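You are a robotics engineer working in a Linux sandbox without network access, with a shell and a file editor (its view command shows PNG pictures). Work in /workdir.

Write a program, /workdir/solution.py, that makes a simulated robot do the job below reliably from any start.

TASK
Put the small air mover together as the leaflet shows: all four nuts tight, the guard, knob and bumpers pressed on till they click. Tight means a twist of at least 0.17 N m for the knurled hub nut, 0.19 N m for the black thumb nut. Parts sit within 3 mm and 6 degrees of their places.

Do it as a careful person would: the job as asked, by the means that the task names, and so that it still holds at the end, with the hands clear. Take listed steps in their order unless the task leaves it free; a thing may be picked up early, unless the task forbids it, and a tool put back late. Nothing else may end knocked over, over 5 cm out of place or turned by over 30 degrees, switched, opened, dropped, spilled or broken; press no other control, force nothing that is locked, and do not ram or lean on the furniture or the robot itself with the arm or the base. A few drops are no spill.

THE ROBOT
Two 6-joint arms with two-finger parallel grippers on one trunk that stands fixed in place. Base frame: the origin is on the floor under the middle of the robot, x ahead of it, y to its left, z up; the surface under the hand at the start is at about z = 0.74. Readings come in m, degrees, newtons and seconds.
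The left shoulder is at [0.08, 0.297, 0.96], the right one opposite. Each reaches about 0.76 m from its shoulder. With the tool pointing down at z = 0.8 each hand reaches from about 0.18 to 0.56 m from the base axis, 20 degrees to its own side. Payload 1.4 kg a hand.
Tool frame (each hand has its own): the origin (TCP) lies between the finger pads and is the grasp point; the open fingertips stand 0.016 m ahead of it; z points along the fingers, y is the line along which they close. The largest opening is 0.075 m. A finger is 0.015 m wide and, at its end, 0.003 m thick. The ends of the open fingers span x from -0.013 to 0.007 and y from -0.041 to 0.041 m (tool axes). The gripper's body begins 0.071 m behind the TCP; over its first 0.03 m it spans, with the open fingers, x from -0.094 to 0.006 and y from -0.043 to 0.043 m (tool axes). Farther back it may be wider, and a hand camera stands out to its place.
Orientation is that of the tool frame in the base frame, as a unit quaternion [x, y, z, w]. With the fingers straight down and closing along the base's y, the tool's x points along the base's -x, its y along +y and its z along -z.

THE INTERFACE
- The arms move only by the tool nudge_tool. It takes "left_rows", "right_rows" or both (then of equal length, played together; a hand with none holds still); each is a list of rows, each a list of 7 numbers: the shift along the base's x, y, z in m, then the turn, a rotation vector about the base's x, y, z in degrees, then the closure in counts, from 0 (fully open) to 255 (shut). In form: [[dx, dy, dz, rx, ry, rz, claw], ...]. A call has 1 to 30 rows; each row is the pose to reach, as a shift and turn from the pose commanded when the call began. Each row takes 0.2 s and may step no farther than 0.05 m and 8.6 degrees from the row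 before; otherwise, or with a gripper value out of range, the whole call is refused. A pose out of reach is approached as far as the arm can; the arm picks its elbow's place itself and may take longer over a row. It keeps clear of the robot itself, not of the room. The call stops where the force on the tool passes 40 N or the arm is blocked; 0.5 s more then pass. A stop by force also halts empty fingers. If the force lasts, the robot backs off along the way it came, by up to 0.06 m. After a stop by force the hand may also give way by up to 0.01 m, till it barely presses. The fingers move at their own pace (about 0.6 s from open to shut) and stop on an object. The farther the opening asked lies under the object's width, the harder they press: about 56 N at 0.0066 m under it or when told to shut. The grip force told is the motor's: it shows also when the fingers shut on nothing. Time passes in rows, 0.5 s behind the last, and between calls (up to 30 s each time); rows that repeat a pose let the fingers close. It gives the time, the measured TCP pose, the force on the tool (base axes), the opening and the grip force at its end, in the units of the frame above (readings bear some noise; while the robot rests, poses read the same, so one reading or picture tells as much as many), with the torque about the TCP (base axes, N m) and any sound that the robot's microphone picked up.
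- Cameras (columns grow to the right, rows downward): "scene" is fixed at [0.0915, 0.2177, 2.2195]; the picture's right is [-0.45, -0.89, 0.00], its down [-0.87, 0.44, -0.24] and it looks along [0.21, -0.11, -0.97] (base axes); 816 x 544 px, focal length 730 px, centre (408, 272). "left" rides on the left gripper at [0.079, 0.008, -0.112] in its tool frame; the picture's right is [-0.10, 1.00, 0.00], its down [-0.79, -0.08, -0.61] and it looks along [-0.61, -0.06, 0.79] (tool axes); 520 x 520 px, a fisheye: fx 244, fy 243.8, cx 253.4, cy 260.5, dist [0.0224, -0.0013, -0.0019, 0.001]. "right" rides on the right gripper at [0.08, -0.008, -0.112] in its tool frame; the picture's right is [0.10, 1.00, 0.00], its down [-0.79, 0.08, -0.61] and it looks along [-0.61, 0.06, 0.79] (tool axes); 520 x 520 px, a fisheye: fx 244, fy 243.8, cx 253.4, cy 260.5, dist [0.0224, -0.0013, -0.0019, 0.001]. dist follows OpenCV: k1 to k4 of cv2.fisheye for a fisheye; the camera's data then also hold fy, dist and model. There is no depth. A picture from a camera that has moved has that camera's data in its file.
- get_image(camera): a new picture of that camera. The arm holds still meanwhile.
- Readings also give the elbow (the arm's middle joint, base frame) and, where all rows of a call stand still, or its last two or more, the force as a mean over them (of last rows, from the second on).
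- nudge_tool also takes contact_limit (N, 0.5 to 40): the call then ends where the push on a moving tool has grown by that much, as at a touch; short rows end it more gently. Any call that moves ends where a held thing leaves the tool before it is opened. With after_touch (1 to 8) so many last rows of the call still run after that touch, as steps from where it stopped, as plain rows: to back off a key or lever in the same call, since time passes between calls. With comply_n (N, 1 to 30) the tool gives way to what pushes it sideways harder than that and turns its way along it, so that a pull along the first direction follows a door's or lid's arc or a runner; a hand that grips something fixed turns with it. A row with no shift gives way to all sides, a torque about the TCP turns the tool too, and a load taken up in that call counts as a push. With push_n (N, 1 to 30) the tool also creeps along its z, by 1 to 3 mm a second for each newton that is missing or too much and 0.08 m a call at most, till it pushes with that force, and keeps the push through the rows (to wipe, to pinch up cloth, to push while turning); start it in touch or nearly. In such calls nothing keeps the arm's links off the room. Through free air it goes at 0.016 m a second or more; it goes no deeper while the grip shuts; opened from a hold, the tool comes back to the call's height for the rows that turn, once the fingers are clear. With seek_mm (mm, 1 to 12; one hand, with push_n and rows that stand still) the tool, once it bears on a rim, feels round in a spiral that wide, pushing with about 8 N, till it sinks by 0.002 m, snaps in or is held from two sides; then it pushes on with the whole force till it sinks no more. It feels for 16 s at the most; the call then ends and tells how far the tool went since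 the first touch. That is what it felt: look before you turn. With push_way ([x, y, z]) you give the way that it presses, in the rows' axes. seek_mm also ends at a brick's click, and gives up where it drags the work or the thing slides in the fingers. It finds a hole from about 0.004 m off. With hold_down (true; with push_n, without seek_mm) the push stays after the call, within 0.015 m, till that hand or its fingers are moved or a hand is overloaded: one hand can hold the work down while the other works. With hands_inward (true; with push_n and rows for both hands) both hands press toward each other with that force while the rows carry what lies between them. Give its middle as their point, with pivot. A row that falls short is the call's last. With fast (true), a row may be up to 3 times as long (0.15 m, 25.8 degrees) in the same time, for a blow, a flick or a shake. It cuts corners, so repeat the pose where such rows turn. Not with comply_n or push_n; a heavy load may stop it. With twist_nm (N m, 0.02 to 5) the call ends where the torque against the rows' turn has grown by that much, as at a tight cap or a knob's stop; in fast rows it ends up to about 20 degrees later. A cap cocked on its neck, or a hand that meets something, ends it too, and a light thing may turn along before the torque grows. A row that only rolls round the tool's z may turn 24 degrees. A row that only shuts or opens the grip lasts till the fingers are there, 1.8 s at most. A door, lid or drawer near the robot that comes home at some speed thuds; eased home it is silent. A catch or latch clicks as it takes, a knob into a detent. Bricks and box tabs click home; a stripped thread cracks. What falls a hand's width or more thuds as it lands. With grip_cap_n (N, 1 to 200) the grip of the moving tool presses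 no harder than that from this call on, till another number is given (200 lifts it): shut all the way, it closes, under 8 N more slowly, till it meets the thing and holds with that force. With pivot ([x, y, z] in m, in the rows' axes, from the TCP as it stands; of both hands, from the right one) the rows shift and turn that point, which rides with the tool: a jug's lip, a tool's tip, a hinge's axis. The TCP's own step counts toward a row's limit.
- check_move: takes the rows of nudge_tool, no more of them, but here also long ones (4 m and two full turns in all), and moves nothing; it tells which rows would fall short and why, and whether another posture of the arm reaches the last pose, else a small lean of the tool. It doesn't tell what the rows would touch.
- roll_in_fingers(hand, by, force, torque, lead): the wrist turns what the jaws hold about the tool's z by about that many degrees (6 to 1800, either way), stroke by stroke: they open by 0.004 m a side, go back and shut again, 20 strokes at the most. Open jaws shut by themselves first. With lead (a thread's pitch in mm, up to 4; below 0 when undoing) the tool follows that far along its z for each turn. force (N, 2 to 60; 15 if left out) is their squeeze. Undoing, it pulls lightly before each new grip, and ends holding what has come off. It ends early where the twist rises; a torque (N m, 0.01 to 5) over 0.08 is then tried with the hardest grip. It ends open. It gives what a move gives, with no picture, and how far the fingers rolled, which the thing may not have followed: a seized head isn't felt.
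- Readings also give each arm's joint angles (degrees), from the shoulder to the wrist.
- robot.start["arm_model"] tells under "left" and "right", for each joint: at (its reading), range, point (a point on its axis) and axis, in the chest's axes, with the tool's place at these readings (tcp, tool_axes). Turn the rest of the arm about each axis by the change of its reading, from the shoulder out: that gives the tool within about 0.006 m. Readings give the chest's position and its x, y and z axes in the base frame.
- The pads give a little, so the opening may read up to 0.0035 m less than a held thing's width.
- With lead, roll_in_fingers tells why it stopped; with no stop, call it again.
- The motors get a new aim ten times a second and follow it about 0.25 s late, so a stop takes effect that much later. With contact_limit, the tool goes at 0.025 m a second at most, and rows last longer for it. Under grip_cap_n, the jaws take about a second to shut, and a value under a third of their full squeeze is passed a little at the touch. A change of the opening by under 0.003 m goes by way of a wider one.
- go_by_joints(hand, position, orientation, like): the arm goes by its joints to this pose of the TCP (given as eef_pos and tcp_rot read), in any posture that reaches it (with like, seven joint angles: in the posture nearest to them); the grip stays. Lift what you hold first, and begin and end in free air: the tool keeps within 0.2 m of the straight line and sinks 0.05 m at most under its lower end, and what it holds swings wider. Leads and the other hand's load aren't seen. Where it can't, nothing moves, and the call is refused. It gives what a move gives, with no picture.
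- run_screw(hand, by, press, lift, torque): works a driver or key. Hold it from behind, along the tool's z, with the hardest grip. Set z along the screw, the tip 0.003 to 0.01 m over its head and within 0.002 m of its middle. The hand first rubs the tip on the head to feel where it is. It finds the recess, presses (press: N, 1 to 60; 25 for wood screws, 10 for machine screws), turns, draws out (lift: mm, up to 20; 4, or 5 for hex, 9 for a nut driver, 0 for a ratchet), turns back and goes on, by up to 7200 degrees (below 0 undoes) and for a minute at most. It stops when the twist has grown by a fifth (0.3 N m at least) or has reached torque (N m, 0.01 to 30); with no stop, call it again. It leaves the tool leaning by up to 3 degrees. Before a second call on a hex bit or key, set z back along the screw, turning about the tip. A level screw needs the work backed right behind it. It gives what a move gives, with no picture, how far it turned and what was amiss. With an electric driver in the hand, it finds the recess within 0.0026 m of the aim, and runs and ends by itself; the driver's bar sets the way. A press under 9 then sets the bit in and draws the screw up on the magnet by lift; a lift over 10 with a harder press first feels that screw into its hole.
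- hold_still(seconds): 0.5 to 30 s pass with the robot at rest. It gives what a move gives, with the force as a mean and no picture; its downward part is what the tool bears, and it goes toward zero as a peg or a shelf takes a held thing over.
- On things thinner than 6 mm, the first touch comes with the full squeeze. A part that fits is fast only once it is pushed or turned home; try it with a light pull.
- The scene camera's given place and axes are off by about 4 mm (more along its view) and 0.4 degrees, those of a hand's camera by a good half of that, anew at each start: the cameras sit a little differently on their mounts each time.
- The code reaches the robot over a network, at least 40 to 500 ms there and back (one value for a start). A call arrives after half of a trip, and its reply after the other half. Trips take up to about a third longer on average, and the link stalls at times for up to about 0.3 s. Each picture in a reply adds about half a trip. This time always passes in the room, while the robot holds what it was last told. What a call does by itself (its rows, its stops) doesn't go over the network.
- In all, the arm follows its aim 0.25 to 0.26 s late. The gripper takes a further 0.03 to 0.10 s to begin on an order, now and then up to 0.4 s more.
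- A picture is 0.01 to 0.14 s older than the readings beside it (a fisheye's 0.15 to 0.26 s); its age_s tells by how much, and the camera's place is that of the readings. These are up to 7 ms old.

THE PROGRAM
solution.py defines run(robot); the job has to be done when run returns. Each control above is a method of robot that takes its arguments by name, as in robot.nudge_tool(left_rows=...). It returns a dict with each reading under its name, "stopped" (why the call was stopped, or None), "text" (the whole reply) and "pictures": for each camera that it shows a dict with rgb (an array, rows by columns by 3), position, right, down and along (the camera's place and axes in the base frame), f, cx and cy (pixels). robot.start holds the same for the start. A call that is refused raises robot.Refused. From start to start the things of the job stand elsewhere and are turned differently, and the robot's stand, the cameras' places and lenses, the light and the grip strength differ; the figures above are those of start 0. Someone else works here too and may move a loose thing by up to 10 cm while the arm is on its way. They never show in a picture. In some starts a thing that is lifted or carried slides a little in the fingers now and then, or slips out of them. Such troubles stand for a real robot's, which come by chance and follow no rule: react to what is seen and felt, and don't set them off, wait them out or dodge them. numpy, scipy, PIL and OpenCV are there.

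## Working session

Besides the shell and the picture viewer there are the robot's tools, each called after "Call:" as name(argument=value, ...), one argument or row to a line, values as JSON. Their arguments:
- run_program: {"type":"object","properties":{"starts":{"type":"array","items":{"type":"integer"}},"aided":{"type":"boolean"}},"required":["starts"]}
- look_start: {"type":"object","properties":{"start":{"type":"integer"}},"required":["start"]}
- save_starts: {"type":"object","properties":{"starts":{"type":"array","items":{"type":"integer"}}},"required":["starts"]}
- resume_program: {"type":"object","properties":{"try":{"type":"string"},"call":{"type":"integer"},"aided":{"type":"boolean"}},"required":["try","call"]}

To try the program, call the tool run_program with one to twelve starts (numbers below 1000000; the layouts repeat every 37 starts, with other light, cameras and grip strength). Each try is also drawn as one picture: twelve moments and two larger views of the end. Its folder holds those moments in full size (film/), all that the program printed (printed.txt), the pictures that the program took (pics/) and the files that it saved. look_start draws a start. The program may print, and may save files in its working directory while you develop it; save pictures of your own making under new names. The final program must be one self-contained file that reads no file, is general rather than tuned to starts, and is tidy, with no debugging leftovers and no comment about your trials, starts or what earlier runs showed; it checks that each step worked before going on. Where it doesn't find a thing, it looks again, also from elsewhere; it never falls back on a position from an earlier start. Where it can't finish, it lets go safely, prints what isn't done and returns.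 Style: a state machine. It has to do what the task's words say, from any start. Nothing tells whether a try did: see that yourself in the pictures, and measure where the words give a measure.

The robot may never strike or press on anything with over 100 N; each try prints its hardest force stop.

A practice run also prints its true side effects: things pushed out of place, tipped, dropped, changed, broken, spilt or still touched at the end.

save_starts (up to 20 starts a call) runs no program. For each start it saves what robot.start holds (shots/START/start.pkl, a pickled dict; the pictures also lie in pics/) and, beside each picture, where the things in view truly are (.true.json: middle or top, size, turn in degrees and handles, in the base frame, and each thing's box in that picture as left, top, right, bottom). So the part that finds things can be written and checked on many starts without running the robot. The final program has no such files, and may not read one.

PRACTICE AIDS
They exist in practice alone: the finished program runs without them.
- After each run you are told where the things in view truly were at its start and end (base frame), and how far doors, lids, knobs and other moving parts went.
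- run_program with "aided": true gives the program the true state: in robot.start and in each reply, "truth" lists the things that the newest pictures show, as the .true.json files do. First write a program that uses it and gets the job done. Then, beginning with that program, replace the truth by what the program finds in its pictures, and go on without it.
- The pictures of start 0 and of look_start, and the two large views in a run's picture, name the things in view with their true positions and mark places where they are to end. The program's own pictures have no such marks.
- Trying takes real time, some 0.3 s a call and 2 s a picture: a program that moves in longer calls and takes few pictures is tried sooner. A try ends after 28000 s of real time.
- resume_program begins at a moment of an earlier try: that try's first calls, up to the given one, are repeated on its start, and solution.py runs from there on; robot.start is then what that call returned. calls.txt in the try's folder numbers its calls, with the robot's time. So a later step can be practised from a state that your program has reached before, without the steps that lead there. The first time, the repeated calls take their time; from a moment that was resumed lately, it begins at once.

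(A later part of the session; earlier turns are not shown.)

Call:
run_program(
  starts=[80,81,82,83,84,85,86,87],
  aided=true,
)

```text
start 80: the program ran to its end; ended at 347 s after 159 calls; force stops 0; side effects: none; picture: runs/024_start80/film.png
truly, at the start (base frame, m): lower fan shell middle [0.544, -0.032, 0.792], turned -93.0 degrees; rubber motor mount middle [0.526, 0.438, 0.747], turned -19.0 degrees; rubber motor mount middle [0.65, 0.466, 0.747], turned 143.0 degrees; rubber motor mount middle [0.465, 0.512, 0.747], turned -80.0 degrees; fan motor middle [0.484, -0.245, 0.771], turned 8.0 degrees; white impeller middle [0.645, -0.254, 0.754], turned -110.0 degrees; green capacitor middle [0.401, -0.387, 0.763], turned -18.0 degrees; snout grille middle [0.685, -0.385, 0.784], turned -90.0 degrees; upper fan shell middle [0.62, 0.28, 0.771], turned -86.0 degrees; knurled hub nut middle [0.462, -0.362, 0.747], turned -149.0 degrees; inlet guard middle [0.562, -0.486, 0.753], turned 81.0 degrees; yellow speed knob middle [0.388, 0.067, 0.749], turned 54.0 degrees; black thumb nut middle [0.41, 0.41, 0.748], turned -56.0 degrees; black thumb nut middle [0.598, 0.124, 0.748], turned 30.0 degrees; black thumb nut middle [0.44, 0.137, 0.748], turned -113.0 degrees; rubber bumper middle [0.395, 0.281, 0.749], turned -163.0 degrees
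truly, at the end (base frame, m): lower fan shell middle [0.544, -0.032, 0.792], turned -93.0 degrees; rubber motor mount middle [0.526, 0.438, 0.747], turned -19.0 degrees; rubber motor mount middle [0.65, 0.466, 0.747], turned 143.0 degrees; rubber motor mount middle [0.442, 0.296, 0.747], turned -113.0 degrees; fan motor middle [0.484, -0.245, 0.771], turned 8.0 degrees; white impeller middle [0.645, -0.254, 0.754], turned -110.0 degrees; green capacitor middle [0.401, -0.387, 0.763], turned -18.0 degrees; snout grille middle [0.685, -0.385, 0.784], turned -90.0 degrees; upper fan shell middle [0.62, 0.28, 0.771], turned -86.0 degrees; knurled hub nut middle [0.462, -0.362, 0.747], turned -149.0 degrees; inlet guard middle [0.562, -0.486, 0.753], turned 81.0 degrees; black thumb nut middle [0.408, 0.436, 0.748], turned 7.0 degrees; black thumb nut middle [0.598, 0.124, 0.748], turned 30.0 degrees; black thumb nut middle [0.44, 0.137, 0.748], turned -113.0 degrees; rubber bumper middle [0.409, 0.512, 0.749], turned -159.0 degrees; rubber bumper middle [0.454, 0.532, 0.75], turned 29.0 degrees
Not done: mount, mount, mount, motor, impeller, hub nut, knob, capacitor, grille, upper, nut, nut, nut, bumper, bumper, bumper, guard
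@ 158-159 t341+6 cpu0 mount FINISH 
END calls 159 real 557 cpu 87

start 81: the program ran to its end; ended at 455 s after 208 calls; force stops 0; side effects: none; picture: runs/024_start81/film.png
truly, at the start (base frame, m): lower fan shell middle [0.49, -0.087, 0.792], turned -94.0 degrees; rubber motor mount middle [0.327, 0.16, 0.747], turned 9.0 degrees; rubber motor mount middle [0.288, 0.238, 0.747], turned -62.0 degrees; rubber motor mount middle [0.509, 0.083, 0.747], turned 162.0 degrees; fan motor middle [0.404, -0.29, 0.771], turned 76.0 degrees; white impeller middle [0.576, -0.316, 0.754], turned 125.0 degrees; green capacitor middle [0.304, -0.468, 0.763], turned -86.0 degrees; snout grille middle [0.585, -0.435, 0.784], turned -90.0 degrees; upper fan shell middle [0.539, 0.358, 0.771], turned -73.0 degrees; knurled hub nut middle [0.301, -0.179, 0.747], turned 85.0 degrees; inlet guard middle [0.391, -0.437, 0.753], turned -89.0 degrees; yellow speed knob middle [0.439, 0.103, 0.749], turned -160.0 degrees; black thumb nut middle [0.304, 0.291, 0.748], turned -38.0 degrees; black thumb nut middle [0.586, 0.083, 0.748], turned 133.0 degrees; black thumb nut middle [0.485, 0.164, 0.748], turned 137.0 degrees; rubber bumper middle [0.372, 0.232, 0.749], turned -92.0 degrees
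truly, at the end (base frame, m): lower fan shell middle [0.49, -0.087, 0.792], turned -94.0 degrees; rubber motor mount middle [0.327, 0.16, 0.747], turned 9.0 degrees; rubber motor mount middle [0.288, 0.238, 0.747], turned -62.0 degrees; rubber motor mount middle [0.315, -0.094, 0.747], turned 68.0 degrees; fan motor middle [0.404, -0.29, 0.771], turned 76.0 degrees; white impeller middle [0.576, -0.316, 0.754], turned 125.0 degrees; green capacitor middle [0.304, -0.468, 0.763], turned -86.0 degrees; snout grille middle [0.585, -0.435, 0.784], turned -90.0 degrees; upper fan shell middle [0.539, 0.358, 0.771], turned -73.0 degrees; knurled hub nut middle [0.314, -0.027, 0.747], turned 97.0 degrees; inlet guard middle [0.391, -0.437, 0.753], turned -89.0 degrees; yellow speed knob middle [0.439, 0.103, 0.749], turned -160.0 degrees; black thumb nut middle [0.316, 0.466, 0.747], turned -23.0 degrees; black thumb nut middle [0.586, 0.083, 0.748], turned 133.0 degrees; black thumb nut middle [0.485, 0.164, 0.748], turned 137.0 degrees; rubber bumper middle [0.372, 0.232, 0.749], turned -92.0 degrees
Not done: mount, mount, mount, motor, impeller, hub nut, knob, capacitor, grille, upper, nut, nut, nut, bumper, bumper, bumper, guard
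@ 207-208 t448+6 cpu0 mount FINISH 
END calls 208 real 726 cpu 135

start 82: the program ran to its end; ended at 254 s after 104 calls; force stops 0; side effects: none; picture: runs/024_start82/film.png
truly, at the start (base frame, m): lower fan shell middle [0.501, -0.123, 0.792], turned -90.0 degrees; rubber motor mount middle [0.566, 0.165, 0.747], turned -114.0 degrees; rubber motor mount middle [0.406, 0.204, 0.747], turned 12.0 degrees; rubber motor mount middle [0.411, 0.38, 0.747], turned -118.0 degrees; fan motor middle [0.465, -0.353, 0.771], turned -50.0 degrees; white impeller middle [0.632, -0.328, 0.754], turned 92.0 degrees; green capacitor middle [0.754, -0.434, 0.763], turned 176.0 degrees; snout grille middle [0.635, -0.485, 0.784], turned -90.0 degrees; upper fan shell middle [0.647, 0.327, 0.771], turned 91.0 degrees; knurled hub nut middle [0.349, -0.275, 0.747], turned 154.0 degrees; inlet guard middle [0.492, -0.515, 0.753], turned 51.0 degrees; yellow speed knob middle [0.346, -0.098, 0.749], turned 12.0 degrees; black thumb nut middle [0.502, 0.234, 0.748], turned 136.0 degrees; black thumb nut middle [0.675, 0.155, 0.748], turned 171.0 degrees; black thumb nut middle [0.581, 0.035, 0.748], turned -132.0 degrees; rubber bumper middle [0.381, 0.027, 0.749], turned -48.0 degrees
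truly, at the end (base frame, m): 
Not done: mount, mount, mount, motor, impeller, hub nut, knob, capacitor, grille, upper, nut, nut, nut, bumper, bumper, bumper, guard
@ 103-104 t248+6 cpu0 mount FINISH 
END calls 104 real 411 cpu 65

start 83: the program ran to its end; ended at 463 s after 239 calls; force stops 0; side effects: none; picture: runs/024_start83/film.png
truly, at the start (base frame, m): lower fan shell middle [0.478, -0.022, 0.792], turned -90.0 degrees; rubber motor mount middle [0.344, 0.374, 0.747], turned -18.0 degrees; rubber motor mount middle [0.416, 0.131, 0.747], turned 55.0 degrees; rubber motor mount middle [0.36, 0.53, 0.747], turned 110.0 degrees; fan motor middle [0.47, -0.215, 0.771], turned 104.0 degrees; white impeller middle [0.648, -0.257, 0.754], turned -82.0 degrees; green capacitor middle [0.577, -0.425, 0.763], turned 43.0 degrees; snout grille middle [0.635, -0.385, 0.784], turned -90.0 degrees; upper fan shell middle [0.643, 0.343, 0.771], turned -86.0 degrees; knurled hub nut middle [0.528, -0.325, 0.747], turned 96.0 degrees; inlet guard middle [0.419, -0.459, 0.753], turned -122.0 degrees; yellow speed knob middle [0.707, 0.117, 0.749], turned -86.0 degrees; black thumb nut middle [0.46, 0.556, 0.748], turned -139.0 degrees; black thumb nut middle [0.535, 0.164, 0.748], turned -64.0 degrees; black thumb nut middle [0.63, 0.072, 0.748], turned -12.0 degrees; rubber bumper middle [0.389, 0.179, 0.749], turned 78.0 degrees
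truly, at the end (base frame, m): lower fan shell middle [0.478, -0.022, 0.792], turned -90.0 degrees; rubber motor mount middle [0.441, 0.393, 0.747], turned -25.0 degrees; rubber motor mount middle [0.416, 0.131, 0.747], turned 55.0 degrees; rubber motor mount middle [0.36, 0.53, 0.747], turned 110.0 degrees; fan motor middle [0.47, -0.215, 0.771], turned 104.0 degrees; white impeller middle [0.648, -0.257, 0.754], turned -82.0 degrees; green capacitor middle [0.44, -0.337, 0.763], turned 25.0 degrees; snout grille middle [0.635, -0.385, 0.784], turned -90.0 degrees; upper fan shell middle [0.643, 0.343, 0.771], turned -86.0 degrees; knurled hub nut middle [0.528, -0.325, 0.747], turned 96.0 degrees; inlet guard middle [0.419, -0.459, 0.753], turned -122.0 degrees; yellow speed knob middle [0.444, 0.325, 0.754], turned -177.0 degrees; black thumb nut middle [0.535, 0.164, 0.748], turned -64.0 degrees; black thumb nut middle [0.63, 0.072, 0.748], turned -12.0 degrees; rubber bumper middle [0.389, 0.179, 0.749], turned 78.0 degrees; rubber bumper middle [0.399, 0.264, 0.749], turned -127.0 degrees
Not done: mount, mount, mount, motor, impeller, hub nut, knob, capacitor, grille, upper, nut, nut, nut, bumper, bumper, bumper, guard
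@ 238-239 t459+4 cpu0 mount FINISH 
END calls 239 real 763 cpu 116

start 84: the program ran to its end; ended at 484 s after 214 calls; force stops 0; side effects: none; picture: runs/024_start84/film.png
truly, at the start (base frame, m): lower fan shell middle [0.645, -0.118, 0.792], turned 178.0 degrees; rubber motor mount middle [0.461, 0.35, 0.747], turned -100.0 degrees; rubber motor mount middle [0.655, 0.366, 0.747], turned 138.0 degrees; rubber motor mount middle [0.44, 0.061, 0.747], turned 72.0 degrees; fan motor middle [0.487, -0.318, 0.771], turned 86.0 degrees; white impeller middle [0.631, -0.351, 0.754], turned -179.0 degrees; green capacitor middle [0.519, -0.424, 0.763], turned -64.0 degrees; snout grille middle [0.685, -0.435, 0.784], turned -90.0 degrees; upper fan shell middle [0.673, 0.21, 0.771], turned -173.0 degrees; knurled hub nut middle [0.48, -0.103, 0.747], turned 96.0 degrees; inlet guard middle [0.476, -0.563, 0.753], turned -80.0 degrees; yellow speed knob middle [0.582, 0.052, 0.749], turned -175.0 degrees; black thumb nut middle [0.467, 0.267, 0.748], turned -176.0 degrees; black thumb nut middle [0.397, -0.1, 0.748], turned -125.0 degrees; black thumb nut middle [0.441, 0.447, 0.748], turned -133.0 degrees; rubber bumper middle [0.502, 0.446, 0.749], turned 50.0 degrees
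truly, at the end (base frame, m): lower fan shell middle [0.645, -0.118, 0.792], turned 178.0 degrees; rubber motor mount middle [0.461, 0.35, 0.747], turned -100.0 degrees; rubber motor mount middle [0.655, 0.366, 0.747], turned 138.0 degrees; rubber motor mount middle [0.44, 0.061, 0.747], turned 72.0 degrees; fan motor middle [0.487, -0.318, 0.771], turned 86.0 degrees; white impeller middle [0.631, -0.351, 0.754], turned -179.0 degrees; green capacitor middle [0.457, -0.377, 0.763], turned -18.0 degrees; snout grille middle [0.685, -0.435, 0.784], turned -90.0 degrees; upper fan shell middle [0.673, 0.21, 0.771], turned -173.0 degrees; knurled hub nut middle [0.48, -0.103, 0.747], turned 96.0 degrees; inlet guard middle [0.476, -0.563, 0.753], turned -80.0 degrees; yellow speed knob middle [0.582, 0.052, 0.749], turned -175.0 degrees; black thumb nut middle [0.467, 0.267, 0.748], turned -176.0 degrees; black thumb nut middle [0.42, -0.135, 0.748], turned -130.0 degrees; black thumb nut middle [0.441, 0.447, 0.748], turned -133.0 degrees; rubber bumper middle [0.502, 0.446, 0.749], turned 50.0 degrees
Not done: mount, mount, mount, motor, impeller, hub nut, knob, capacitor, grille, upper, nut, nut, nut, bumper, bumper, bumper, guard
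@ 213-214 t478+5 cpu0 mount FINISH 
END calls 214 real 741 cpu 108

start 85: the program ran to its end; ended at 439 s after 243 calls; force stops 0; side effects: none; picture: runs/024_start85/film.png
truly, at the start (base frame, m): lower fan shell middle [0.421, -0.086, 0.792], turned -87.0 degrees; rubber motor mount middle [0.385, 0.353, 0.747], turned -44.0 degrees; rubber motor mount middle [0.243, 0.414, 0.747], turned -84.0 degrees; rubber motor mount middle [0.479, 0.094, 0.747], turned 65.0 degrees; fan motor middle [0.355, -0.283, 0.771], turned 76.0 degrees; white impeller middle [0.518, -0.302, 0.754], turned 84.0 degrees; green capacitor middle [0.251, -0.415, 0.763], turned -12.0 degrees; snout grille middle [0.535, -0.435, 0.784], turned -90.0 degrees; upper fan shell middle [0.661, 0.313, 0.771], turned 95.0 degrees; knurled hub nut middle [0.409, -0.407, 0.747], turned 136.0 degrees; inlet guard middle [0.365, -0.552, 0.753], turned 53.0 degrees; yellow speed knob middle [0.289, 0.359, 0.749], turned 1.0 degrees; black thumb nut middle [0.486, 0.183, 0.748], turned -95.0 degrees; black thumb nut middle [0.287, 0.075, 0.748], turned 82.0 degrees; black thumb nut middle [0.249, -0.069, 0.748], turned -179.0 degrees; rubber bumper middle [0.426, 0.415, 0.749], turned -83.0 degrees
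truly, at the end (base frame, m): lower fan shell middle [0.421, -0.086, 0.792], turned -87.0 degrees; rubber motor mount middle [0.306, 0.301, 0.747], turned 157.0 degrees; rubber motor mount middle [0.243, 0.414, 0.747], turned -84.0 degrees; rubber motor mount middle [0.479, 0.094, 0.747], turned 65.0 degrees; fan motor middle [0.355, -0.283, 0.771], turned 76.0 degrees; white impeller middle [0.518, -0.302, 0.754], turned 84.0 degrees; green capacitor middle [0.251, -0.415, 0.763], turned -12.0 degrees; snout grille middle [0.535, -0.435, 0.784], turned -90.0 degrees; upper fan shell middle [0.661, 0.313, 0.771], turned 95.0 degrees; knurled hub nut middle [0.409, -0.407, 0.747], turned 136.0 degrees; inlet guard middle [0.365, -0.552, 0.753], turned 53.0 degrees; yellow speed knob middle [0.476, 0.368, 0.754], turned 100.0 degrees; black thumb nut middle [0.486, 0.183, 0.748], turned -95.0 degrees; black thumb nut middle [0.287, 0.075, 0.748], turned 82.0 degrees; black thumb nut middle [0.306, 0.196, 0.752], turned -119.0 degrees; rubber bumper middle [0.426, 0.415, 0.749], turned -83.0 degrees
Not done: mount, mount, mount, motor, impeller, hub nut, knob, capacitor, grille, upper, nut, nut, nut, bumper, bumper, bumper, guard
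@ 242-243 t435+4 cpu0 mount FINISH 
END calls 243 real 703 cpu 106

start 86: the program ran to its end; ended at 524 s after 234 calls; force stops 0; side effects: none; picture: runs/024_start86/film.png
truly, at the start (base frame, m): lower fan shell middle [0.589, -0.16, 0.792], turned 72.0 degrees; rubber motor mount middle [0.431, 0.219, 0.747], turned -163.0 degrees; rubber motor mount middle [0.481, 0.2, 0.747], turned 26.0 degrees; rubber motor mount middle [0.486, 0.094, 0.747], turned -89.0 degrees; fan motor middle [0.469, -0.398, 0.771], turned 0.0 degrees; white impeller middle [0.651, -0.41, 0.754], turned -23.0 degrees; green capacitor middle [0.399, -0.313, 0.763], turned 67.0 degrees; snout grille middle [0.685, -0.535, 0.784], turned -90.0 degrees; upper fan shell middle [0.726, 0.192, 0.771], turned 17.0 degrees; knurled hub nut middle [0.421, -0.578, 0.747], turned 110.0 degrees; inlet guard middle [0.565, -0.592, 0.753], turned 60.0 degrees; yellow speed knob middle [0.415, -0.224, 0.749], turned 93.0 degrees; black thumb nut middle [0.401, 0.096, 0.748], turned 16.0 degrees; black thumb nut middle [0.539, 0.274, 0.748], turned 75.0 degrees; black thumb nut middle [0.379, -0.119, 0.748], turned -69.0 degrees; rubber bumper middle [0.604, 0.03, 0.749], turned 25.0 degrees
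truly, at the end (base frame, m): lower fan shell middle [0.589, -0.16, 0.792], turned 72.0 degrees; rubber motor mount middle [0.431, 0.219, 0.747], turned -163.0 degrees; rubber motor mount middle [0.481, 0.2, 0.747], turned 26.0 degrees; rubber motor mount middle [0.486, 0.094, 0.747], turned -89.0 degrees; fan motor middle [0.469, -0.398, 0.771], turned 0.0 degrees; white impeller middle [0.651, -0.41, 0.754], turned -23.0 degrees; green capacitor middle [0.395, -0.367, 0.763], turned -3.0 degrees; snout grille middle [0.685, -0.535, 0.784], turned -90.0 degrees; upper fan shell middle [0.726, 0.192, 0.771], turned 17.0 degrees; knurled hub nut middle [0.404, -0.471, 0.747], turned 127.0 degrees; inlet guard middle [0.565, -0.592, 0.753], turned 60.0 degrees; yellow speed knob middle [0.415, -0.224, 0.749], turned 93.0 degrees; black thumb nut middle [0.401, 0.096, 0.748], turned 16.0 degrees; black thumb nut middle [0.539, 0.274, 0.748], turned 75.0 degrees; black thumb nut middle [0.379, -0.119, 0.748], turned -69.0 degrees; rubber bumper middle [0.604, 0.03, 0.749], turned 25.0 degrees
Not done: mount, mount, mount, motor, impeller, hub nut, knob, capacitor, grille, upper, nut, nut, nut, bumper, bumper, bumper, guard
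@ 233-234 t518+5 cpu0 mount FINISH 
END calls 234 real 790 cpu 113

start 87: the program ran to its end; ended at 271 s after 130 calls; force stops 0; side effects: none; picture: runs/024_start87/film.png
truly, at the start (base frame, m): lower fan shell middle [0.482, -0.138, 0.792], turned -89.0 degrees; rubber motor mount middle [0.438, 0.041, 0.747], turned 60.0 degrees; rubber motor mount middle [0.383, 0.295, 0.747], turned 87.0 degrees; fan motor middle [0.409, -0.335, 0.771], turned -20.0 degrees; white impeller middle [0.639, -0.37, 0.754], turned -81.0 degrees; green capacitor middle [0.565, -0.56, 0.763], turned 161.0 degrees; snout grille middle [0.635, -0.485, 0.784], turned -90.0 degrees; upper fan shell middle [0.576, 0.187, 0.771], turned -90.0 degrees; knurled hub nut middle [0.4, -0.446, 0.747], turned -121.0 degrees; inlet guard middle [0.495, -0.472, 0.753], turned -90.0 degrees; yellow speed knob middle [0.422, 0.172, 0.749], turned -66.0 degrees; black thumb nut middle [0.434, 0.234, 0.748], turned 99.0 degrees; black thumb nut middle [0.41, 0.349, 0.748], turned 56.0 degrees; black thumb nut middle [0.669, -0.033, 0.748], turned 6.0 degrees; rubber bumper middle [0.381, 0.04, 0.749], turned -69.0 degrees; rubber bumper middle [0.542, 0.044, 0.749], turned -60.0 degrees
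truly, at the end (base frame, m): 
Not done: mount, mount, mount, motor, impeller, hub nut, knob, capacitor, grille, upper, nut, nut, nut, bumper, bumper, bumper, guard
@ 129-130 t267+4 cpu0 mount FINISH 
END calls 130 real 433 cpu 54
```

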